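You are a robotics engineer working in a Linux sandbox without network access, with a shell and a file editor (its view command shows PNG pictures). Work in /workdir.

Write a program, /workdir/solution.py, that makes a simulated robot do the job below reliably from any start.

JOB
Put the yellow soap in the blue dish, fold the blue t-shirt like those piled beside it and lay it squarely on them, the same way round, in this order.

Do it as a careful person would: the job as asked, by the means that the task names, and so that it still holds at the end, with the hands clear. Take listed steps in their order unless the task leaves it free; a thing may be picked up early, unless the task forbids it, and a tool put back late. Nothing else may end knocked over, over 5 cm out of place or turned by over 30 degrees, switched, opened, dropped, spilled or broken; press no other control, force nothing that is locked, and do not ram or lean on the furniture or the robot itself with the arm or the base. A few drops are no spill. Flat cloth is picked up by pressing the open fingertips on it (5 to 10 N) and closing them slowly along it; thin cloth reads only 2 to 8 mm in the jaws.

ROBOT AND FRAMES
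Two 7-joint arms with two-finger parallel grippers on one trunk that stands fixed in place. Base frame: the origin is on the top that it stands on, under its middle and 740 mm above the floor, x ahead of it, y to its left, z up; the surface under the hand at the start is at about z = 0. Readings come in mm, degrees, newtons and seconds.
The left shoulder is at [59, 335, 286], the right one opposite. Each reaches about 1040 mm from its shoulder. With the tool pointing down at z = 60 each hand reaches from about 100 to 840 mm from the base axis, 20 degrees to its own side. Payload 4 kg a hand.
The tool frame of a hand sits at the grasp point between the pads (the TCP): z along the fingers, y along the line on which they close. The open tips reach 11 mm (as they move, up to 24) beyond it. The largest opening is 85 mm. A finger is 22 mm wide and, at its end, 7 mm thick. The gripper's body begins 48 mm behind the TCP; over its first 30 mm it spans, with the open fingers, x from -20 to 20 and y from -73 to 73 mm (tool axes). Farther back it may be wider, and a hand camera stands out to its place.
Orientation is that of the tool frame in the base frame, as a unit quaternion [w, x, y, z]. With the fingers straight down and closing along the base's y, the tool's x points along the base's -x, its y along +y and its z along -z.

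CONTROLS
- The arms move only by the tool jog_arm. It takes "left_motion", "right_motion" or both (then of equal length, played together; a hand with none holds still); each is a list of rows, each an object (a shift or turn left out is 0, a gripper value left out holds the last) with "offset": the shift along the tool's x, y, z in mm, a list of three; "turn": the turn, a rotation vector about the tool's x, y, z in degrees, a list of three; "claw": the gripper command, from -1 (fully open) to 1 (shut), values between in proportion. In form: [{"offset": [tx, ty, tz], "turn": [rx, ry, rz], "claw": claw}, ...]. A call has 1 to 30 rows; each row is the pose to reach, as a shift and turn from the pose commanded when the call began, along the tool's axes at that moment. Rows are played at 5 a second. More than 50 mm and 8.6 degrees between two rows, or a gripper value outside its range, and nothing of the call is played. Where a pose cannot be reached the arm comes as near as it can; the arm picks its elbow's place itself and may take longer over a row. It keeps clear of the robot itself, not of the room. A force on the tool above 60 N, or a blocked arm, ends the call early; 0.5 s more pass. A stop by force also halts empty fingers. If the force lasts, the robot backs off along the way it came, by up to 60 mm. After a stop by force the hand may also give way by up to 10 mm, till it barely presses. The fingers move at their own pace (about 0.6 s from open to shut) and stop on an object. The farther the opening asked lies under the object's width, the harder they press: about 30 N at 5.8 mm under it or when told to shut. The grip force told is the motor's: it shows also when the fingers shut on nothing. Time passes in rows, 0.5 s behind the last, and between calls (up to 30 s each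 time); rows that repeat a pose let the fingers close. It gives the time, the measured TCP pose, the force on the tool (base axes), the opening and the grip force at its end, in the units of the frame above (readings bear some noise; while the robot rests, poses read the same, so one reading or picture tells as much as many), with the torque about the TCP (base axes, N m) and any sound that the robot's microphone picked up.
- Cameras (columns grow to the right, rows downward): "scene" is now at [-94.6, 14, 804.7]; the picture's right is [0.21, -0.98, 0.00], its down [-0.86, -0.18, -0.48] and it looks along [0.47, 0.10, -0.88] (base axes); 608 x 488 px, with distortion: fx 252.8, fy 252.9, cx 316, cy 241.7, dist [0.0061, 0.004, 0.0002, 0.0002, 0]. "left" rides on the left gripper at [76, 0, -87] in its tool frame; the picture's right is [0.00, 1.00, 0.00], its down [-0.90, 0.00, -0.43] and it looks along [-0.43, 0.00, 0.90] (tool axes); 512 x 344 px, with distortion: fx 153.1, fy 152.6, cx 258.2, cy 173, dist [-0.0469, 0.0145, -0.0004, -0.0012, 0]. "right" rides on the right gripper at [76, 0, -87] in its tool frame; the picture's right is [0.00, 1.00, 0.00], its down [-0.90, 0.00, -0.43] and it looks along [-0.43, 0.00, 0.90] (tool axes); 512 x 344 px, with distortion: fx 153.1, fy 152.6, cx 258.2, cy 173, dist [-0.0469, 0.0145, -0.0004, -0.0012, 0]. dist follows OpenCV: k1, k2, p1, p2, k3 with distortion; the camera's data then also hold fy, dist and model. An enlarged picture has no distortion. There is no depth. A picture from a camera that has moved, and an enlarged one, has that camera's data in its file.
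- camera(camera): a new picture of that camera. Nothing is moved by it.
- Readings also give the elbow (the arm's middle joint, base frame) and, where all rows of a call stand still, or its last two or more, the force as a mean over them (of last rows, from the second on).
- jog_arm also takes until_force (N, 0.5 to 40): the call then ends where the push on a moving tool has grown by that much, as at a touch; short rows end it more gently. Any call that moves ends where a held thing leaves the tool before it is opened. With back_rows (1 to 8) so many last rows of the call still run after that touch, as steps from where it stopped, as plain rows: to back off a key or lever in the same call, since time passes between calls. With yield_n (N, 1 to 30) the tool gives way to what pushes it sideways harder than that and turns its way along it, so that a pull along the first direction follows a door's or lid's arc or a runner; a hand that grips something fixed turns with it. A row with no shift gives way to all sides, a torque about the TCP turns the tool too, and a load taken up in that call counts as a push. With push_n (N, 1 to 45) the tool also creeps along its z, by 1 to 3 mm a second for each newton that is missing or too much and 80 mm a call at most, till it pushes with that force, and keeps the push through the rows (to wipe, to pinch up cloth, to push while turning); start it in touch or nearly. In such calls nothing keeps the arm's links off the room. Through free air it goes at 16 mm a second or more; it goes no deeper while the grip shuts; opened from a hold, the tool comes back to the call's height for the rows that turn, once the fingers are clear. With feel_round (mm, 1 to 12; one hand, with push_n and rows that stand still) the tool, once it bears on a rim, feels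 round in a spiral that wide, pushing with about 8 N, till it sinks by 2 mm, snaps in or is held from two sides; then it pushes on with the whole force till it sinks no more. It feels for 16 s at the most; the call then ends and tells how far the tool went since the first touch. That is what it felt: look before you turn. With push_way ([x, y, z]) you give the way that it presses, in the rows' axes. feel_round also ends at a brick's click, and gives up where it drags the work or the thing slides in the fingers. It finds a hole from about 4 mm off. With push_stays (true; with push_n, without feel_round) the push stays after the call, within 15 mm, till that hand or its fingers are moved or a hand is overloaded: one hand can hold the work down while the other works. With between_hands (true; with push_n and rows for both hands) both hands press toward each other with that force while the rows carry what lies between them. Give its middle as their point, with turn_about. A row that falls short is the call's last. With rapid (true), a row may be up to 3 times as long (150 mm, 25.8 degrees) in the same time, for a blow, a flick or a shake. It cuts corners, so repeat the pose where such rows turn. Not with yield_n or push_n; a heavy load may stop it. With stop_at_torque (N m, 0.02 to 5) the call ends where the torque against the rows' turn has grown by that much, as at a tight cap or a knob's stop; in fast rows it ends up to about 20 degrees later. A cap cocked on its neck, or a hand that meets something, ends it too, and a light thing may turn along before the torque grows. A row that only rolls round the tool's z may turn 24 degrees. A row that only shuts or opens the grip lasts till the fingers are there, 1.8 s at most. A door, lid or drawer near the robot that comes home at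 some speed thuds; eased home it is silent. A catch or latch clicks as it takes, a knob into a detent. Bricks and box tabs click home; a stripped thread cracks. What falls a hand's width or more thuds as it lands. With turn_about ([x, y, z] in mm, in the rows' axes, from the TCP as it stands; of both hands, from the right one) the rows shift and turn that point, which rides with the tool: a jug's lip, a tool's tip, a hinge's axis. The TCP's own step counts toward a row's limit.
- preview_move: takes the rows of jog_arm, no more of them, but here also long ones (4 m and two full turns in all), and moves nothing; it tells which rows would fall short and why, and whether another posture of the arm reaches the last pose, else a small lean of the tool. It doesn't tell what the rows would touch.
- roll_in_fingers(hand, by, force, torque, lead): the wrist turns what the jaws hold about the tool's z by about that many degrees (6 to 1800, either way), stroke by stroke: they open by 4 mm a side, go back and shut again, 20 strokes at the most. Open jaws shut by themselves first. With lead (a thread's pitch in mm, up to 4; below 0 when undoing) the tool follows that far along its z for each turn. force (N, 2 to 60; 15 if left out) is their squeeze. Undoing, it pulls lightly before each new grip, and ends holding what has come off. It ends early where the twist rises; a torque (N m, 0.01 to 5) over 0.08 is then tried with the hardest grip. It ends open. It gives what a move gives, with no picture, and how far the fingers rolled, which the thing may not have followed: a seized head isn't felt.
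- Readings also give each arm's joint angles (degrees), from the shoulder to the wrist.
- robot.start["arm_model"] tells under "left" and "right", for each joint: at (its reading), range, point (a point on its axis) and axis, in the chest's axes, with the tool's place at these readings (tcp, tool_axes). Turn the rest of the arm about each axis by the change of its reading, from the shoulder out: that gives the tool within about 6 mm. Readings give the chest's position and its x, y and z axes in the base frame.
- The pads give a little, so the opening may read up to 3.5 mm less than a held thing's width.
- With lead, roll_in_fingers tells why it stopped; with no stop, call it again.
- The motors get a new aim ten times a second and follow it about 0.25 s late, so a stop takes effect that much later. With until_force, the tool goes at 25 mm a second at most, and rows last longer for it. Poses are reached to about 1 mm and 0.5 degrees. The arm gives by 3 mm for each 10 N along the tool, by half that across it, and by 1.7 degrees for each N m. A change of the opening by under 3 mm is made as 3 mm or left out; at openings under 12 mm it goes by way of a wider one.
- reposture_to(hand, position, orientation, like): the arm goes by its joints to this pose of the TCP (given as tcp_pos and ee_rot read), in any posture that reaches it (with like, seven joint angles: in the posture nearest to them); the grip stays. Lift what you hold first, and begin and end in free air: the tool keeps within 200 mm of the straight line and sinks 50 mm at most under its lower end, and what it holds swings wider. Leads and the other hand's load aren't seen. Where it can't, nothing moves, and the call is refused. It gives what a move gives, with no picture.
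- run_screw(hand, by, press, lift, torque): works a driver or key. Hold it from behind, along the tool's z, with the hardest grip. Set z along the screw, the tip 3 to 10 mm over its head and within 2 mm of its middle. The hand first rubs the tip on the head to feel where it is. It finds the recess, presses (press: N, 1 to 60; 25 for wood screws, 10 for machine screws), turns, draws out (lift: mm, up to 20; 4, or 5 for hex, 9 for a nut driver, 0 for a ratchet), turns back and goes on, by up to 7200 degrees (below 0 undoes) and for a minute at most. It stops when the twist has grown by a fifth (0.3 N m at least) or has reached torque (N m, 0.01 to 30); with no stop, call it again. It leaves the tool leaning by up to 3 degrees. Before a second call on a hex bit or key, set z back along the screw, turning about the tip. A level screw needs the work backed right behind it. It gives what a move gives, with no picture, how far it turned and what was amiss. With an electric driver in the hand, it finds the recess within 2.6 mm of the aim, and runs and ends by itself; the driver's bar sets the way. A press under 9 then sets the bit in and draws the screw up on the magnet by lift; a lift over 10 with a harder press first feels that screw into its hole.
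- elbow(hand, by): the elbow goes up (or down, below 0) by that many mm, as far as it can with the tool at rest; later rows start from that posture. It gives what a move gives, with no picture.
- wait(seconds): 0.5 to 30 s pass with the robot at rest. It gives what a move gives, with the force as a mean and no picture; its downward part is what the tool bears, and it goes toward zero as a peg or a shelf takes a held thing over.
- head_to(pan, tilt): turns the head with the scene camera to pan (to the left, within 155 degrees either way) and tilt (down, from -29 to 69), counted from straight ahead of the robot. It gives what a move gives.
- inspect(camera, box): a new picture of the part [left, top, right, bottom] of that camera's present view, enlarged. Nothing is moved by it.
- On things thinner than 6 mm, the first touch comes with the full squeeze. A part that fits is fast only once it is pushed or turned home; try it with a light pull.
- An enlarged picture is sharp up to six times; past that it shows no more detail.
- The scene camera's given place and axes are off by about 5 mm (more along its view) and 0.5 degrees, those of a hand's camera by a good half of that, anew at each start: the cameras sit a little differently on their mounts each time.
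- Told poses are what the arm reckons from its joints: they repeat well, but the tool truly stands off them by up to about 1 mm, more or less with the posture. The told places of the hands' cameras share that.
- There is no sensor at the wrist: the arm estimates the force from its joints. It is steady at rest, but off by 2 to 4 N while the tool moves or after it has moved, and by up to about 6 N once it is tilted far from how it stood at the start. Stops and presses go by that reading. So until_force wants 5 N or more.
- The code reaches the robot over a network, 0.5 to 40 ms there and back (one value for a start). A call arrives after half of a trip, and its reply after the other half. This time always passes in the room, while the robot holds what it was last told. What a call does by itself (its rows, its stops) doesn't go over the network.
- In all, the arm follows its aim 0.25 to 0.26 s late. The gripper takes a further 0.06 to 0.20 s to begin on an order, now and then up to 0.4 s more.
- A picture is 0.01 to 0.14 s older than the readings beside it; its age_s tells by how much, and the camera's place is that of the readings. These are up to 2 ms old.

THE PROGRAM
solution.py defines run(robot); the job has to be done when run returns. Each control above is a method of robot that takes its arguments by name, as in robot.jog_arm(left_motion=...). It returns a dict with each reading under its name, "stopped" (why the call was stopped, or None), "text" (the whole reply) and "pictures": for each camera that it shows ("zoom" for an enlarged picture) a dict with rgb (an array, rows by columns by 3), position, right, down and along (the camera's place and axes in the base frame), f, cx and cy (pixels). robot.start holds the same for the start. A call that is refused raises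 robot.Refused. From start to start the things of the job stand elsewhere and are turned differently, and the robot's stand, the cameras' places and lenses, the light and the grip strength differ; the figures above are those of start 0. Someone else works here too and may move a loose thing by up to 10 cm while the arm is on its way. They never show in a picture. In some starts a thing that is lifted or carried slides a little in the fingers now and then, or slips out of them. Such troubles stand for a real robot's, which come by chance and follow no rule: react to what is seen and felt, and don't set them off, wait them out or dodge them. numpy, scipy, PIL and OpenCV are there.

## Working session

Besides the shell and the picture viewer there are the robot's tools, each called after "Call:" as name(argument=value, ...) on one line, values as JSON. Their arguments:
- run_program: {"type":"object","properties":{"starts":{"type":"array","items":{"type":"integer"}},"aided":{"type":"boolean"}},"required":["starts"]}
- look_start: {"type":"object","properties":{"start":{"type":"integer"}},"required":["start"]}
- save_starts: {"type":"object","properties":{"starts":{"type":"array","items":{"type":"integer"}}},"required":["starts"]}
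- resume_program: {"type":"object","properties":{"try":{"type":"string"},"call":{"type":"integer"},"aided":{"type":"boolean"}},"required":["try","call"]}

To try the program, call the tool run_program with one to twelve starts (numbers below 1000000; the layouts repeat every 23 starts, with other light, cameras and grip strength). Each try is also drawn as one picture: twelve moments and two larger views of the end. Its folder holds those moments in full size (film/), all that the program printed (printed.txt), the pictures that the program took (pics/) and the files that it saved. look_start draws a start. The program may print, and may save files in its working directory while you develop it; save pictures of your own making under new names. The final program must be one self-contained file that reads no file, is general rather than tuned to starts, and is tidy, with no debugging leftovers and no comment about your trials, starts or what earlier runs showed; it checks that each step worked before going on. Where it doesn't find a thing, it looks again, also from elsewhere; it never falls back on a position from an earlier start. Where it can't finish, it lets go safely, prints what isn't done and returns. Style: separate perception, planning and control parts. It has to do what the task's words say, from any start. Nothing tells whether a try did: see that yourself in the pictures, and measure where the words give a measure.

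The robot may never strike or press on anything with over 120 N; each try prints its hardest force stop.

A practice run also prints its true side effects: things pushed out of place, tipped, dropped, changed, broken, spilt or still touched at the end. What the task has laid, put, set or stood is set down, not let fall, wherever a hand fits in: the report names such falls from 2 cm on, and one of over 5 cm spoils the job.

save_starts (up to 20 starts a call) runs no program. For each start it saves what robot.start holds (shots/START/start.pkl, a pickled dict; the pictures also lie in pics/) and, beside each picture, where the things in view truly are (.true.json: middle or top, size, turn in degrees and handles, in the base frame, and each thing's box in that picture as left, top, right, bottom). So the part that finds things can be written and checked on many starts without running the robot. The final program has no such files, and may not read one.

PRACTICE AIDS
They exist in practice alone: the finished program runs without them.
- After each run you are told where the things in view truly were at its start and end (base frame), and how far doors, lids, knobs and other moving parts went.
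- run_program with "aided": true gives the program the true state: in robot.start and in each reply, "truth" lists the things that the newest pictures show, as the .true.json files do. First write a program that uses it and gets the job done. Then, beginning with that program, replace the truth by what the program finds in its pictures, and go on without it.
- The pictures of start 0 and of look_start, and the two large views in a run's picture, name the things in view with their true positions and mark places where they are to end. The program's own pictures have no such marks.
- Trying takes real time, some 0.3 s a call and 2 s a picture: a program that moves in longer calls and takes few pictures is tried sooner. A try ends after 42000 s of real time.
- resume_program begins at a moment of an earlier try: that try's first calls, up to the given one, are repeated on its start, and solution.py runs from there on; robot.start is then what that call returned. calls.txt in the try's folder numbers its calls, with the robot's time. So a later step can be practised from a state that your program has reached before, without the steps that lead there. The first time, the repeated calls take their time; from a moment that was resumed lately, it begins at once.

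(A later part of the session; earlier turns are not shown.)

```bash
cd /workdir; cat src/e_control.py src/f_job.py
```

```text
# ======================================================================== control

MAX_ROWS = 30
POSTURE_TOLERANCE = 6.0
PINCH_PRESS, TURN_PRESS = 7.0, 10.0
OUT_OF_REACH = 'a pose was out of reach'


class Rig:
    """The robot's controls, in terms of poses in the base frame."""

    def __init__(self, robot):
        self.robot, self.readings = robot, robot.start
        self.arms = {hand: Arm(robot.start, hand) for hand in HANDS}

    def pose(self, hand):
        w, x, y, z = self.readings[hand + '_ee_rot']
        return Pose(np.array(self.readings[hand + '_tcp_pos'], float), Rotation.from_quat([x, y, z, w]))

    def poses(self):
        return {hand: self.pose(hand) for hand in HANDS}

    def joints(self):
        return {hand: np.array(self.readings[hand + '_joint angles'], float) for hand in HANDS}

    def opening(self, hand):
        return self.readings[hand + '_grip_width']

    def view(self, hand, height):
        """What this hand's camera sees now, as a top view of the plane at this height."""
        balls = [ball for other, joints in self.joints().items()
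                 for ball in list(zip(self.arms[other].balls(joints), BALL_RADII))[:20 if other == hand else None]]
        return TopView(self.robot.camera(camera=hand)['pictures'][hand], balls, height)

    def overview(self, height):
        """What the head's camera sees now, as a top view of the plane at this height."""
        return TopView(self.robot.camera(camera='scene')['pictures']['scene'], [], height, WHOLE_PICTURE)

    def row(self, hand, goal):
        start = self.pose(hand)
        back = start.rotation.inv()
        row = {'offset': back.apply(goal.position - start.position).tolist(),
               'turn': (back * goal.rotation).as_rotvec(degrees=True).tolist()}
        if goal.opening is not None:
            row['claw'] = float(np.clip(1 - 2 * goal.opening / FULL_OPENING, -1, 1))
        return row

    def move(self, paths, step=45.0, **options):
        """Take the hands along their paths together. Gives why they were stopped, or None."""
        rows = in_steps(self.poses(), paths, step)
        while count := len(next(iter(rows.values()))):
            count = math.ceil(count / math.ceil(count / MAX_ROWS))
            motions = {hand + '_motion': [self.row(hand, pose) for pose in rows[hand][:count]] for hand in rows}
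            self.readings = self.robot.jog_arm(**motions, **options)
            if self.readings['stopped']:
                return self.readings['stopped']
            miss = max(np.linalg.norm(self.pose(hand).position - rows[hand][count - 1].position) for hand in rows)
            if miss > 20 and 'push_n' not in options:
                return OUT_OF_REACH
            rows = in_steps(self.poses(), {hand: rows[hand][count:] for hand in rows}, 49.0, 8.5)
        return None

    def must_move(self, paths, step=45.0):
        if stopped := self.move(paths, step):
            raise Failure(stopped)

    def lift_clear(self):
        """Raise the hands that are low, straight up."""
        for _ in range(3):
            low = {hand: [pose.shifted((TRAVEL_HEIGHT - pose.position[2]) * UP)]
                   for hand, pose in self.poses().items() if pose.position[2] < TRAVEL_HEIGHT - 15}
            if low:
                self.move(low)

    def take_posture(self, hand, pose, joints):
        if np.abs(self.joints()[hand] - joints).max() > POSTURE_TOLERANCE:
            x, y, z, w = pose.rotation.as_quat().tolist()
            with contextlib.suppress(self.robot.Refused):
                self.readings = self.robot.reposture_to(hand=hand, position=pose.position.tolist(),
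                                                        orientation=[w, x, y, z], like=joints.tolist())

    def travel(self, hand, trip, sweep):
        """Take one hand through the air to the start of its sweep. Tells whether it is ready to follow it."""
        now, goal = self.pose(hand), sweep.path[0]
        if np.linalg.norm(now.position - goal.position) > 3 or now.angle_to(goal) > 2:
            self.take_posture(hand, trip.path[0], trip.joints[0])
            self.move({hand: trip.path + [goal]}, 49.0)
        self.take_posture(hand, goal, sweep.joints[0])
        ahead = self.arms[hand].sweep(self.joints()[hand], sweep.path)
        return (np.linalg.norm(self.pose(hand).position - goal.position) < 8
                and ahead is not None and ahead.room > min(sweep.room - SAFE_ROOM, 0))

    def approach(self, paths, may_flip=True):
        """Bring the hands to the starts of their paths, a hand without one to rest."""
        count = len(next(iter(paths.values())))
        paths = {hand: paths.get(hand) or [rest_pose(self.arms[hand])] * count for hand in HANDS}
        self.lift_clear()
        sweeps, room = choose_postures(self.arms, self.joints(), paths, may_flip)
        if room < -10:
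            raise Failure('the arms cannot reach there')
        for attempt in range(3):
            trips, way = choose_trips(self.arms, self.joints(), self.poses(), sweeps)
            if attempt or way < min(SAFE_ROOM, room - 5):
                self.withdraw()
                trips, _ = choose_trips(self.arms, self.joints(), self.poses(), sweeps)
            if all(self.travel(hand, trip, sweeps[hand]) for hand, trip in trips.items()):
                return
        raise Failure('the arms found no way there')

    def withdraw(self):
        """Take both hands to their places of rest."""
        self.lift_clear()
        paths = {hand: [rest_pose(self.arms[hand])] for hand in HANDS}
        sweeps, _ = choose_postures(self.arms, self.joints(), paths, may_flip=False)
        if sweeps is None:
            raise Failure('the arms cannot reach their places of rest')
        for hand, trip in choose_trips(self.arms, self.joints(), self.poses(), sweeps)[0].items():
            self.travel(hand, trip, sweeps[hand])

    def look(self, hand, spot, distance, height, facing=None):
        """A top view of the plane at this height, from this far above the spot."""
        self.approach({hand: [camera_pose(self.arms[hand], spot, height + distance, facing)]}, may_flip=False)
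        return self.view(hand, height)

    def feel_down(self, hand, depth, step=4.0):
        """Lower the hand by this much at most. Tells whether it met something."""
        return self.move({hand: [self.pose(hand).shifted(-depth * UP)]}, step, until_force=6) is not None

    def let_go(self, hands=HANDS, opening=60.0):
        """Open the fingers where they are, and go up."""
        self.move({hand: [self.pose(hand).shifted(0, max(opening, self.opening(hand)))] * 2 for hand in hands})
        self.lift_clear()

    def set_down(self):
        """Lower whatever a hand still holds until it rests, and let go of it."""
        holding = [hand for hand in HANDS if self.opening(hand) > 1.0 and self.readings[hand + '_finger_force'] > 1.5]
        if holding:
            depth = min(self.pose(hand).position[2] for hand in holding) - 30
            self.move({hand: [self.pose(hand).shifted(-max(depth, 0) * UP)] for hand in holding}, 5.0, until_force=6)
            self.let_go(holding)

    def stage(self, paths, name):
        """The poses of this stage of a move of cloth, with the fingers in the order in which they are now."""
        stages = {hand: getattr(path, name) for hand, path in paths.items()}
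        return {hand: [pose.flipped() for pose in poses] if poses[0].angle_to(self.pose(hand)) > 90 else poses
                for hand, poses in stages.items()}

    def holds_cloth(self, hand):
        return 1.0 < self.opening(hand) < 25.0

    def reach_cloth(self, paths):
        """Bring the fingertips down on the cloth."""
        self.approach({hand: path.outline() for hand, path in paths.items()})
        self.must_move(self.stage(paths, 'reach'), 30.0)

    def take_cloth(self, paths):
        """Pinch the cloth and lift it a little. Unless every hand then has a good hold, all let go again."""
        self.move(self.stage(paths, 'pinch'), push_n=PINCH_PRESS)
        if all(map(self.holds_cloth, paths)):
            self.carry(self.stage(paths, 'lift'))
        if all(map(self.holds_cloth, paths)):
            return True
        self.let_go(paths)
        return False

    def put_cloth(self, paths):
        self.carry(self.stage(paths, 'carry'))
        if any(map(self.holds_cloth, paths)):
            self.move(self.stage(paths, 'release'), 25.0)
        else:
            self.let_go(paths)

    def move_cloth(self, paths):
        self.reach_cloth(paths)
        if self.take_cloth(paths):
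            self.put_cloth(paths)

    def carry(self, paths):
        """Follow the paths for as long as a hand holds the cloth, leaving out poses that cannot be reached."""
        while stopped := self.move(paths, 35.0):
            holding = [hand for hand in paths if self.holds_cloth(hand)]
            if not holding:
                return
            if len(holding) == len(paths) and stopped != OUT_OF_REACH:
                raise Failure(stopped)
            done = 1 + np.argmin([np.linalg.norm(pose.position - self.pose(holding[0]).position)
                                  for pose in paths[holding[0]]])
            if done == len(paths[holding[0]]):
                return
            paths = {hand: path[done:] for hand, path in paths.items()}

    def slide_cloth(self, paths):
        """Press the open fingertips on the cloth, and take it along over the table."""
        self.reach_cloth(paths)
        self.move(self.stage(paths, 'carry'), push_n=TURN_PRESS)
        self.lift_clear()


# ======================================================================== the job

LOOKOUTS = ((340, 470), (320, 0), (340, -470), (180, 640), (430, 230), (430, -230), (180, -640))
LOOKOUT_HEIGHT = 500.0
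TRIES = 4


def hand_for(spot):
    return 'left' if spot[1] > 180 else 'right'


class Job:
    def __init__(self, robot):
        self.rig = Rig(robot)
        self.survey = []
        self.pile = self.cloth = self.shirt_yaw = self.hem_line = None

    # ------------------------------------------------------------ looking

    def leads(self, find, height, hint):
        """Places worth a close look: the hint, then what pictures from high up show, the earlier ones first."""
        if hint is not None:
            yield hint
        fresh = (self.look_out(np.array([*spot, 0.0])) for spot in LOOKOUTS)
        for view in itertools.chain(list(self.survey), fresh):
            if sighting := find(view.at(height)):
                yield sighting.box.origin

    def look_out(self, spot):
        self.survey.insert(0, self.rig.look(hand_for(spot), spot, LOOKOUT_HEIGHT, 0.0))
        return self.survey[0]

    def locate(self, name, find, height, distance, hint=None, facing=None):
        """See the whole thing from right above it."""
        for spot in self.leads(find, height, hint):
            for attempt in range(3):
                try:
                    view = self.rig.look(hand_for(spot), spot, distance * (1 + 0.07 * attempt), height, facing)
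                except Failure:
                    break
                if (sighting := find(view)) is None:
                    break
                if sighting.patch.whole and np.linalg.norm(sighting.box.origin - flat(spot)) < 0.25 * distance:
                    return sighting
                spot = sighting.box.origin
        raise Failure(f'the {name} was not found')

    def locate_pile(self):
        height = self.pile.top if self.pile else PILE_GUESS
        sighting = self.locate('pile', find_pile, height - PILE_EDGE, 350, self.pile and self.pile.origin)
        self.pile = replace(sighting.box, top=height)
        return sighting

    def locate_cloth(self, height, distance, hint=None, facing=0.0):
        self.cloth = self.locate('blue t-shirt', find_cloth, height, distance, hint, facing)
        return self.cloth.patch

    def measure_pile(self):
        """Find the pile, and feel how high it is."""
        sighting = self.locate_pile()
        hand, spot = hand_for(self.pile.origin), self.pile.point(0.2 * self.pile.length, 0)
        above = fingertip_pose(spot + (PILE_GUESS + 45) * UP, np.cross(spot - self.rig.arms[hand].shoulder, UP), 0)
        self.rig.approach({hand: [above.shifted(60 * UP), above]})
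        self.rig.must_move({hand: [replace(self.rig.pose(hand), position=above.position)]})
        if not self.rig.feel_down(hand, PILE_GUESS + 40):
            raise Failure('the top of the pile was not felt')
        top = self.rig.pose(hand).position[2] - above.position[2] + PILE_GUESS + 45
        self.pile = replace((find_pile(sighting.view.at(top - PILE_EDGE)) or sighting).box, top=top)

    # ------------------------------------------------------------ the soap

    def put_soap_in_dish(self):
        self.measure_pile()
        dish_spot = soap_spot = None
        for _ in range(TRIES + 2):
            dish = self.locate('dish', find_dish, DISH_TOP, 210, dish_spot)
            if soap_lies_in(dish):
                return
            if nearby := find_soap(dish.view.at(SOAP_TOP)):
                soap_spot = nearby.box.origin
            soap = self.locate('soap', find_soap, SOAP_TOP, 200, soap_spot).box
            dish_spot, soap_spot = dish.box.origin, soap.origin
            hand = hand_for(soap.origin)
            outward = azimuth(dish_spot - self.rig.arms[hand].shoulder)
            dish = dish.box.facing(outward + np.clip(wrap(azimuth(dish_spot - soap_spot) - outward), -45, 45))
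            if soap := self.pick_soap(hand, soap.facing(outward + wrap(dish.yaw - outward) / 2), dish):
                self.place_soap(hand, soap, dish)
        raise Failure('the soap did not come to lie in the dish')

    def pick_soap(self, hand, soap, dish):
        """Gives where the bar lay, if it is now in the fingers."""
        rig = self.rig
        rig.approach({hand: [camera_pose(rig.arms[hand], soap.origin, 210, soap.yaw)]}, may_flip=False)
        rig.must_move({hand: [camera_pose(rig.arms[hand], soap.origin, 175, soap.yaw)] * 2})
        again = find_soap(rig.view(hand, SOAP_TOP))
        if again is None or not again.patch.whole or abs(wrap(again.box.yaw - soap.yaw, 180)) > 30:
            return None
        soap = again.box.facing(soap.yaw)
        opening = min(soap.width + (12 if dish.outside(soap.origin) < 10 else 24), FULL_OPENING)
        rig.must_move({hand: [replace(soap_hold(soap, height, soap.width), opening=opening) for height in (70, 48)]})
        rig.feel_down(hand, 48 - SOAP_GRIP_HEIGHT)
        rig.move({hand: [rig.pose(hand).shifted(0, 0)] * 2})
        if not 0.5 * soap.width < rig.opening(hand) < soap.width + 8:
            rig.let_go([hand], opening)
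            return None
        return soap

    def place_soap(self, hand, soap, dish):
        """Carry the bar low, see that the dish is still there, and feel the bar down into it, or else back."""
        rig, width = self.rig, self.rig.opening(hand)
        gripped = rig.pose(hand).position[2] - soap_hold(soap, 0, width).position[2]
        high = gripped + soap_lift(soap, dish, self.pile)
        short_of_dish = soap_hold(dish, high, width).shifted(-(CAMERA_OFFSET[0] + 5) * dish.along)
        if not rig.move({hand: [soap_hold(soap, high, width), short_of_dish, short_of_dish]}, 30.0):
            goal = dish if dish_is_at(rig.view(hand, DISH_TOP), dish) else soap
            rig.move({hand: [soap_hold(goal, high, width), soap_hold(goal, gripped + 32, width)]}, 25.0)
        if rig.opening(hand) > width - 10:
            rig.feel_down(hand, rig.pose(hand).position[2] - soap_hold(dish, 2, width).position[2], 3.0)
        rig.let_go([hand], width + 9)

    # ------------------------------------------------------------ the shirt

    def fold_shirt(self):
        self.fold_sides()
        self.fold_hem()

    def fold_sides(self):
        """Fold both sides in, to the pile's width. The first fold also draws the shirt in between the arms."""
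        outline = self.locate_cloth(3, 540).outline
        yaw = mirror_axis(outline)
        left, right = (side_edge(outline, Frame(np.zeros(3), yaw), side) for side in (1, -1))
        body = Frame((left.origin + right.origin) / 2, left.yaw + wrap(right.yaw - left.yaw) / 2)
        self.shirt_yaw, self.hem_line = body.yaw, body.origin[0]
        neck = body.point(body.local(outline)[:, 0].min(), 0)
        first = -1 if neck[1] > 0 else 1
        flap = body.local(left.origin)[1] - self.pile.width / 2 - CREASE_ALLOWANCE
        self.fold_side(first, flap, first * 10 - neck[1])
        self.fold_side(-first, flap, 0.0)

    def fold_side(self, side, flap, drag):
        """Fold in a flap this wide, having drawn the shirt to the left by `drag`."""
        def edge_on(which):
            edge = side_edge(self.cloth.patch.outline, Frame(np.zeros(3), self.shirt_yaw), which)
            return Frame(edge.point(-self.pile.length, 0), edge.yaw)

        near, far = edge_on(side), edge_on(-side)
        remaining, skew = far.local(near.origin)[1] - side * flap, wrap(near.yaw - far.yaw)
        goal = far.origin[1] + drag
        for _ in range(TRIES):
            outline, far = self.cloth.patch.outline, edge_on(-side)
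            shift = np.array([0, goal - far.origin[1] if drag else 0, 0])
            corner, cuff = find_hem_corner(outline, self.shirt_yaw, side), find_cuff(outline, self.shirt_yaw, side)
            paths = plan_side_fold(corner, cuff, Frame(far.point(0, remaining), far.yaw + skew), side, shift)
            if not paths:
                return
            self.rig.move_cloth(paths)
            self.locate_cloth(6, 540, far.point(0, remaining / 2) + shift)
        raise Failure('a side of the shirt did not stay folded')

    def fold_hem(self):
        """Fold the strip in half. The head's camera tells how it swings as it is drawn ahead, before the fold."""
        for _ in range(TRIES):
            strip, outline = fit_box(self.cloth.patch, self.shirt_yaw), self.cloth.patch.outline
            paths = plan_hem_fold(strip, outline)
            self.rig.reach_cloth(paths)
            before = self.rig.overview(8)
            if self.rig.take_cloth(paths):
                self.rig.put_cloth(plan_hem_fold(strip, outline, find_swing(before, self.rig.overview(8), strip)))
            outline = self.locate_cloth(12, 380, strip.point(-strip.length / 8, 0)).outline
            self.shirt_yaw = strip.yaw
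            if np.ptp(strip.local(outline)[:, 0]) < 1.4 * self.pile.length:
                return
        raise Failure('the hem did not stay folded')

    def pile_shirt(self):
        self.turn_packet()
        pile = self.lay_packet()
        if fault := find_fault(self.cloth, pile):
            raise Failure(fault)

    def turn_packet(self):
        """Turn the folded shirt on the table, so that its folded edge faces the robot."""
        hand = OTHER[hand_for(self.pile.origin)]
        packet = fit_packet(self.cloth.patch, self.shirt_yaw)
        goal = np.array([self.hem_line - packet.length / 2 - 10, 100 * np.sign(self.pile.origin[1]), 0])
        angle = -SIDE[hand] * 180 - packet.yaw
        for _ in range(TRIES):
            self.rig.slide_cloth({hand: plan_turn(packet, goal, angle)})
            packet = fit_packet(self.locate_cloth(12, 380, goal), -0.1 * angle)
            angle, self.shirt_yaw = -packet.yaw, packet.yaw
            if abs(angle) < 15 and np.linalg.norm(packet.origin - goal) < 40:
                return
        raise Failure('the folded shirt could not be turned')

    def lay_packet(self):
        """Take the folded shirt over to the pile. Gives the last sighting of the bare pile."""
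        for _ in range(TRIES):
            pile = self.locate_pile()
            packet, outline = fit_packet(self.cloth.patch, self.shirt_yaw), self.cloth.patch.outline
            self.rig.move_cloth({hand: plan_lay(self.rig.arms, hand, packet, outline, self.pile) for hand in HANDS})
            self.locate_cloth(self.pile.top + 16, 330, self.pile.origin, facing=None)
            if self.pile.outside(self.cloth.box.origin) < 0:
                return pile
            left_behind = fit_packet(self.locate_cloth(12, 380, packet.origin), packet.yaw)
            if np.linalg.norm(left_behind.origin - packet.origin) > 50:
                raise Failure('the folded shirt slipped out on the way')
        raise Failure('the folded shirt could not be gripped')


def run(robot):
    job = Job(robot)
    steps = [('putting the soap in the dish', job.put_soap_in_dish), ('folding the t-shirt', job.fold_shirt),
             ('laying the t-shirt squarely on the pile', job.pile_shirt)]
    try:
        while steps:
            steps[0][1]()
            steps.pop(0)
    except (Failure, robot.Refused) as why:
        print(f"Not done: {', '.join(name for name, _ in steps)} ({why}).")
    finally:
        for tidy_up in (job.rig.set_down, job.rig.withdraw):
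            with contextlib.suppress(Failure, robot.Refused):
                tidy_up()
```

```bash
cd /workdir; cat dev/fake3.py dev/log.py dev/o_v8.py src/build.sh; cat dev/fake.py | head -80
```

```text
"""fake2 + drawn pictures + a polygon for the cloth: runs the whole program offline"""
import sys, time, importlib.util, numpy as np, cv2, json, traceback
sys.path.insert(0,'/workdir/dev')
from fake2 import Fake, G, Rot
class Fake3(Fake):
    def __init__(s,n,m):
        super().__init__(n); s.m=m; T={t['name']:t for t in s.start['truth']}; s.T=T
        B=lambda t,off,l,w,top: m.Box(m.flat(t['centre']),t['yaw']+off,l,w,top)
        s.pile=B(T['folded red t-shirt'],-90,232,208,41); s.soap=B(T['yellow soap'],90,75,45,30); s.dish=B(T['blue dish'],0,120,90,22)
        s.F=m.Frame(np.array([78.,54-100*(n%23==7),0]),4)
        half=[(0,0),(-5,45),(-18,70),(10,182),(96,277),(205,222),(190,182),(483,182)]
        s.poly=np.array(half+[(u,-v) for u,v in half[::-1]],float); s.z=3; s.stage=0; s.held=0
    def camera(s,camera):
        m=s.m
        if camera=='scene':
            p={k:np.array(v) for k,v in s.start['pictures']['scene'].items() if k in ('position','right','down','along')}; p.update(f=153.,fy=153.,cx=258.,cy=173.,dist=[0]*5)
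            s.ns=getattr(s,'ns',0)+1
            if s.ns==2: piv=s.F.point(445,0); s.F=m.Frame(piv+m.turn(m.UP,2).apply(s.F.origin-piv)+50*s.F.along,s.F.yaw+2)
        else:
            x,X,_,_=s.A[camera].forward(s.q[camera])
            p=dict(position=x+X@[76,0,-87],right=X@[0,1,0],down=X@m.unit([-.9,0,-.43]),along=X@m.unit([-.43,0,.9]),f=153.,fy=153.,cx=258.,cy=173.,dist=[0]*5)
        im=np.zeros((344,512,3),np.uint8); im[:]=(160,105,60)
        def draw(P,z,c):
            P=np.array(P,float); P=np.concatenate([np.linspace(a,b,20) for a,b in zip(P,np.roll(P,-1,0))]); P[:,2]=z; d=P-p['position']; dz=np.maximum(d@p['along'],5)
            uv=np.c_[258+153*(d@p['right'])/dz,173+153*(d@p['down'])/dz]; cv2.fillPoly(im,[np.round(uv*16).astype(np.int32)],c,cv2.LINE_AA,4)
        draw(s.dish.corners(),18,(70,120,160)); draw(s.pile.corners(),31,(220,110,100))
        draw([s.pile.point(55+45*np.cos(a),45*np.sin(a)) for a in np.linspace(0,6.2,20)],41,(240,210,150))
        draw(s.soap.corners(),26,(230,205,140)); draw([s.F.point(u,v) for u,v in s.poly],s.z,(150,185,205))
        if s.z>50: draw([s.pile.point(55+45*np.cos(a),45*np.sin(a)) for a in np.linspace(0,6.2,20)],55,(240,210,150))
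        p['rgb']=im; r=s.rep(); r['pictures']={camera:p}; return r
    def jog_arm(s,**kw):
        m=s.m; w0=dict(s.w); r=super().jog_arm(**kw)
        for h in s.A:
            if h+'_motion' not in kw: continue
            P=np.array(r[h+'_tcp_pos'])
            if 'until_force' in kw and s.w[h]==0 and s.pile.outside(P)<0 and P[2]<66:
                s.q[h],_=s.A[h].solve(s.q[h],G['Pose'](np.array([P[0],P[1],65.3]),Rot.from_matrix(s.A[h].forward(s.q[h])[1]))); r=s.rep(); r['stopped']='touch'
            elif s.w[h]==0 and w0[h]>0 and P[2]<60: s.held=45 if s.soap.outside(P)<0 else 4; r=s.rep()
            elif s.w[h]>0 and s.held==45:
                s.held=0; s.soap=m.Box(m.flat(P),s.dish.yaw,75,45,30); r=s.rep()
        return r
def load():
    spec=importlib.util.spec_from_file_location('sol','/workdir/solution.py'); m=importlib.util.module_from_spec(spec); sys.modules['sol']=m; spec.loader.exec_module(m); exec(open('/workdir/dev/extra.py').read(),vars(m)); return m
def hook(m,f):
    def after(name,fn):
        o=getattr(m,name)
        def w(*a,**k):
            f.pending=lambda: fn(*a,**k); return o(*a,**k)
        setattr(m,name,w)
    def side(hc,cuff,crease,sd,drag):
        lim=sd*f.F.local(crease.origin)[1]; f.F.origin=f.F.origin+0.7*drag; f.poly[:,1]=sd*np.minimum(sd*f.poly[:,1],lim); f.z=6
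    def hem(*a): f.poly[:,0]=np.minimum(f.poly[:,0],222); f.z=12
    def trn(packet,goal,angle,*a):
        f.poly=f.F.local(np.array([f.F.point(u,v) for u,v in f.poly]))-f.F.local(packet.origin); f.F=m.Frame(goal,f.F.yaw+angle)
    def lay(arms,hand,packet,outline,pile,*a): f.F=m.Frame(pile.origin,pile.yaw); f.z=53
    after('plan_side_fold',side); after('plan_hem_fold',hem); after('plan_turn',trn); after('plan_lay',lay)
    for name in ('put_cloth','slide_cloth'):
        def mk(o):
            def w(*a,**k):
                r=o(*a,**k); f.pending(); f.pending=lambda:None; f.marks.append(round(f.t)); return r
            return w
        setattr(m.Rig,name,mk(getattr(m.Rig,name)))
    f.marks=[]
if __name__=='__main__':
    for n in sys.argv[1:]:
        t=time.process_time(); m=load(); f=Fake3(int(n),m); hook(m,f)
        try: m.run(f)
        except Exception: traceback.print_exc()
        print(n,'time',round(f.t),f.marks,'calls',f.n,'repostures',f.rp,'cpu',round(time.process_time()-t),'back',f.back,'wide',f.wide,'low',f.low,f.notes,flush=True)


# ---- practice overlay: logging
import time, pickle, builtins, traceback, os
T0 = time.time(); _LOG = open('log.txt', 'w', buffering=1); TRUTH = {}; STATE = {'n': 0}
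def log(*a): builtins.print(*a, file=_LOG)
def rr(x): return np.round(np.asarray(x, float)).astype(int).tolist()
class Spy:
    def __init__(s, r): s.r = r; s.start = r.start; s.Refused = r.Refused
    def __getattr__(s, k):
        def call(**kw):
            STATE['n'] += 1
            try: rep = getattr(s.r, k)(**kw)
            except s.r.Refused as e:
                log(STATE['n'], k, 'REFUSED', e); raise
            for t in rep.get('truth') or []: TRUTH[t['name']] = t
            if 'clock' in rep and k != 'camera':
                hs = [h for h in HANDS if h + '_motion' in kw or kw.get('hand') == h]
                log(STATE['n'], k[:3], f"t={rep['clock']} real={time.time()-T0:.0f}", *[f"{h[0].upper()}{rr(rep[h+'_tcp_pos'])} F{rr(rep[h+'_wrist_force'])} w={rep[h+'_grip_width']} g={rep[h+'_finger_force']}" for h in hs], f"E{round(rep['left_elbow'][0])}",
                    *[x for x in kw if 'motion' not in x and k == 'jog_arm'], rep['stopped'] or '', *[l for l in rep['text'].split('\n') if 'reach' in l or 'short' in l or 'would' in l or 'ound' in l])
            return rep
        return call
_locate = Job.locate
def locate(self, name, *a, **k):
    s = _locate(self, name, *a, **k); b = s.box
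    t = TRUTH.get({'pile': 'folded red t-shirt', 'dish': 'blue dish', 'soap': 'yellow soap'}.get(name, name))
    log('SEEN', name, rr(b.origin[:2]), rr([b.yaw, b.length, b.width]), 'truth', t and {k: (rr(v) if not isinstance(v, str) else v) for k, v in t.items() if k != 'name' and not isinstance(v, dict)})
    if 't-shirt' in name:
        STATE['v'] = STATE.get('v', 0) + 1
        pickle.dump({'picture': s.view.picture, 'balls': s.view.balls, 'height': s.view.height, 'truth': dict(TRUTH), 'box': (b.origin, b.yaw)}, open(f'cloth{STATE["v"]}.pkl', 'wb'))
    return s
Job.locate = locate
def which(robot):
    for s in range(20):
        if np.allclose(pickle.load(open(f'/workdir/shots/{s}/start.pkl', 'rb'))['left_tcp_pos'], robot.start['left_tcp_pos'], atol=1): return s
def snap(rig, name, cam='scene'):
    if 'Fake' in type(rig.robot.r).__name__: return
    p = rig.robot.camera(camera=cam)['pictures'][cam]; cv2.imwrite(f'v_{name}.png', p['rgb'][:, :, ::-1])
def zoom_at(rig, name, point, half=60, cam='scene'):
    if 'Fake' in type(rig.robot.r).__name__: return
    p = rig.robot.start['pictures'][cam]; d = point - np.array(p['position'])
    c = p['cx'] + p['f'] * (d @ p['right']) / (d @ p['along']); r = p['cy'] + p['f'] * (d @ p['down']) / (d @ p['along'])
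    p = rig.robot.inspect(camera=cam, box=[max(int(c - half), 0), max(int(r - half), 0), int(c + half), int(r + half)])['pictures']['zoom']; cv2.imwrite(f'v_{name}.png', p['rgb'][:, :, ::-1])
def tips(rig): return {h: p.position + 24 * p.rotation.apply(UP) for h, p in rig.poses().items()}
def sample(rig, name, frame=None):
    T = tips(rig); mid = (T['left'] + T['right']) / 2
    zoom_at(rig, name, mid - 100 * UP, 80); t = TRUTH.get('blue t-shirt')
    F = frame or Frame(mid, azimuth(T['left'] - T['right']) - 90)
    if t and 'neck' in t: log('SAMPLE', name, rig.readings['clock'], 'tips', *[rr([*F.local(T[h]), T[h][2]]) for h in HANDS], 'neck', rr([*F.local(np.array(t['neck'])), t['neck'][2]]), 'own', *[rr([*F.local(np.array(q)), q[2]]) for q in t['own_corners']])
_fs = find_swing
def find_swing(before, after, strip):
    a = _fs(before, after, strip); log('SWING', round(a, 2), 'neck shift', round(-math.radians(a) * 445, 1)); return a
_ph = plan_hem_fold
def plan_hem_fold(*a):
    p = _ph(*a); log('HEM', *[(rr(q.lift[-1].position), rr(q.carry[-1].position)) for q in p.values()]); return p
_ps = Job.pile_shirt
def pile_shirt(self):
    try: _ps(self)
    except Failure as e: log('FAULT', e); raise
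Job.pile_shirt = pile_shirt
_run = run
def run(robot):
    try: _run(Spy(robot))
    except Exception: log(traceback.format_exc())
#!/bin/sh
# build.sh [overlay]: solution.py from the parts, with a practice overlay if given
cd /workdir; cat src/a_geometry.py src/b_perception.py src/c_arms.py src/d_plans.py src/e_control.py src/f_job.py $@ > solution.py
"""a stand-in robot without cloth, to check plans and code before a slow try"""
import sys, pickle, json, importlib.util, numpy as np
from scipy.spatial.transform import Rotation as Rot
exec(open('/workdir/dev/lib0.py').read()); exec(open('/workdir/dev/kin.py').read())
class Fake:
    class Refused(Exception): pass
    def __init__(s, n):
        s.start = pickle.load(open(f'/workdir/shots/{n}/start.pkl', 'rb'))
        T = {}
        for c in ['scene', 'left', 'right']:
            for t in json.load(open(f'/workdir/shots/{n}/pics/000_{c}.true.json'))['things']: T[t['name']] = t
        s.start['truth'] = list(T.values())
        s.A = {h: Arm(s.start, h) for h in ('left', 'right')}; s.q = {h: s.A[h].at.copy() for h in s.A}; s.w = {h: 85. for h in s.A}; s.t = 0; s.note = ''
    def rep(s):
        d = dict(s.start); d['clock'] = round(s.t, 1); d['text'] = s.note; s.note = ''; d['stopped'] = None
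        for h, A in s.A.items():
            x, X, _, _ = A.fk(s.q[h]); d[h + '_tcp_pos'] = np.round(x, 1).tolist(); d[h + '_ee_rot'] = quat(Rot.from_matrix(X)); d[h + '_joint angles'] = np.round(s.q[h], 1).tolist(); d[h + '_grip_width'] = round(max(s.w[h], 3.6), 1)
        d['pictures'] = dict(d['pictures'], zoom=d['pictures']['scene'])
        return d
    def jog_arm(s, left_motion=None, right_motion=None, **kw):
        M = {h: m for h, m in (('left', left_motion), ('right', right_motion)) if m}
        X0 = {h: s.A[h].fk(s.q[h])[:2] for h in M}; n = len(next(iter(M.values()))); assert n <= 30 and all(len(m) == n for m in M.values())
        prev = {h: (np.zeros(3), Rot.identity()) for h in M}; gap = 1e9; lim = 1e9
        for i in range(n):
            for h, m in M.items():
                o = np.array(m[i]['offset']); r = Rot.from_rotvec(m[i]['turn'], degrees=True); k = 3 if kw.get('rapid') else 1
                assert np.linalg.norm(o - prev[h][0]) <= 50 * k and np.degrees((prev[h][1].inv() * r).magnitude()) <= 8.6 * k, (h, i, o, prev[h][0])
                prev[h] = (o, r)
                s.q[h], e = s.A[h].step(s.q[h], X0[h][0] + X0[h][1] @ o, X0[h][1] @ r.as_matrix())
                if e > 3e-3: s.note += f'short {h} row {i}; '
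                lim = min(lim, np.minimum(s.q[h] - s.A[h].rng[:, 0], s.A[h].rng[:, 1] - s.q[h]).min())
                if 'claw' in m[i]: assert -1 <= m[i]['claw'] <= 1; s.w[h] = (1 - m[i]['claw']) * 42.5
            B = [s.A[h].balls(s.q[h]) for h in s.A]
            gap = min(gap, (np.linalg.norm(B[0][:, None] - B[1], axis=-1) - RADII[:, None] - RADII).min())
        if gap < 15 or lim < 3: s.note += f'short: gap {gap:.0f} limit {lim:.0f}'
        s.t += n * .2 + .5
        return s.rep()
    def reposture_to(s, hand, position, orientation, like):
        w, x, y, z = orientation
        s.q[hand], _ = s.A[hand].step(np.array(like), np.array(position), Rot.from_quat([x, y, z, w]).as_matrix()); s.t += 2; return s.rep()
    def inspect(s, camera, box):
        s.k = getattr(s, 'k', 0) + 1 if 'k' in s.__dict__ else 1
        d = s.rep(); t = dict([t for t in d['truth'] if t['name'] == 'blue t-shirt'][0]); dy = -t['neck'][1]
        for k in ('own_corners', 'neck'): t[k] = (np.array(t[k]) + [0, dy, 0]).tolist()
        if s.k == 2: t['corners'] = [[80, 105, 0], [95, -105, 0], [567, -71, 0], [553, 139, 0]]
        if s.k >= 3: t['corners'] = [[120, 105, 0], [135, -105, 0], [367, -87, 0], [353, 123, 0]]; t['neck'] = [118, 3, 0]
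        d['truth'] = [t]; return d
    def __getattr__(s, k): return lambda **kw: s.rep()
if __name__ == '__main__':
    for n in sys.argv[1:]:
        spec = importlib.util.spec_from_file_location('sol', '/workdir/solution.py'); m = importlib.util.module_from_spec(spec); spec.loader.exec_module(m)
        m.run(Fake(int(n)))
```

```bash
cd /workdir; sed -i "s/s.ns=getattr(s,'ns',0)+1/s.ns=s.__dict__.get('ns',0)+1/" dev/fake3.py; src/build.sh dev/log.py dev/o_v8.py; cd /tmp/f; for n in 5 7 0 2 10; do python /workdir/dev/fake3.py $n; grep -E "Traceback|SWING|HEM|FAULT" log.txt; done
```

```text
5 time 293 [107, 139, 179, 216, 271] calls 100 repostures 30 cpu 7 back (-130, 6) wide (807, 93) low (219, 88) ['call 32 gap 192 limit 1', 'call 33 gap 192 limit 1', 'call 60 gap 11 limit 36', 'call 62 gap 11 limit 43', 'call 63 gap 11 limit 55', 'call 64 gap 10 limit 51', 'call 65 gap 10 limit 6', 'call 66 gap 11 limit 4', 'call 67 gap 11 limit 11']
HEM ([586, 127, 38], [160, 97, 48]) ([598, -34, 38], [171, -64, 48])
SWING 1.92 neck shift -14.9
HEM ([586, 127, 38], [156, 82, 48]) ([598, -34, 38], [178, -78, 48])
7 time 279 [102, 136, 176, 205, 259] calls 98 repostures 28 cpu 7 back (-95, 7) wide (696, 43) low (219, 86) ['call 66 gap 73 limit 2']
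HEM ([586, 111, 38], [160, 81, 48]) ([598, -50, 38], [171, -80, 48])
SWING 1.95 neck shift -15.1
HEM ([586, 111, 38], [156, 66, 48]) ([598, -50, 38], [178, -94, 48])
0 time 295 [108, 140, 180, 217, 274] calls 100 repostures 30 cpu 7 back (-61, 97) wide (724, 93) low (219, 88) ['call 32 gap 192 limit 1', 'call 33 gap 192 limit 1', 'call 60 gap 11 limit 36', 'call 62 gap 11 limit 43', 'call 63 gap 11 limit 55', 'call 64 gap 11 limit 51', 'call 65 gap 10 limit 6', 'call 66 gap 11 limit 4', 'call 67 gap 11 limit 11']
HEM ([587, 127, 38], [160, 97, 48]) ([598, -34, 38], [171, -64, 48])
SWING 1.89 neck shift -14.7
HEM ([587, 127, 38], [156, 83, 48]) ([598, -34, 38], [178, -78, 48])
2 time 284 [100, 132, 172, 209, 263] calls 98 repostures 28 cpu 7 back (-112, 6) wide (749, 90) low (219, 86) ['call 30 gap 192 limit 1', 'call 31 gap 192 limit 1', 'call 58 gap 11 limit 36', 'call 60 gap 11 limit 43', 'call 61 gap 11 limit 55', 'call 62 gap 11 limit 51', 'call 63 gap 10 limit 6', 'call 64 gap 11 limit 4', 'call 65 gap 11 limit 11']
HEM ([588, 127, 38], [160, 97, 48]) ([598, -35, 38], [171, -64, 48])
SWING 1.94 neck shift -15.1
HEM ([588, 127, 38], [156, 82, 48]) ([598, -35, 38], [178, -78, 48])
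10 time 288 [101, 133, 173, 210, 267] calls 98 repostures 28 cpu 7 back (-54, 95) wide (716, 95) low (219, 86) ['call 30 gap 192 limit 1', 'call 31 gap 192 limit 1', 'call 58 gap 11 limit 36', 'call 60 gap 11 limit 43', 'call 61 gap 11 limit 55', 'call 62 gap 11 limit 51', 'call 63 gap 10 limit 6', 'call 64 gap 11 limit 4', 'call 65 gap 11 limit 11']
HEM ([587, 127, 38], [160, 97, 48]) ([598, -34, 38], [171, -64, 48])
SWING 1.93 neck shift -15.0
HEM ([587, 127, 38], [156, 82, 48]) ([598, -34, 38], [178, -78, 48])
```

```bash
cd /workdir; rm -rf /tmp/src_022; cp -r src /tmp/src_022
```

```text
(no output)
```

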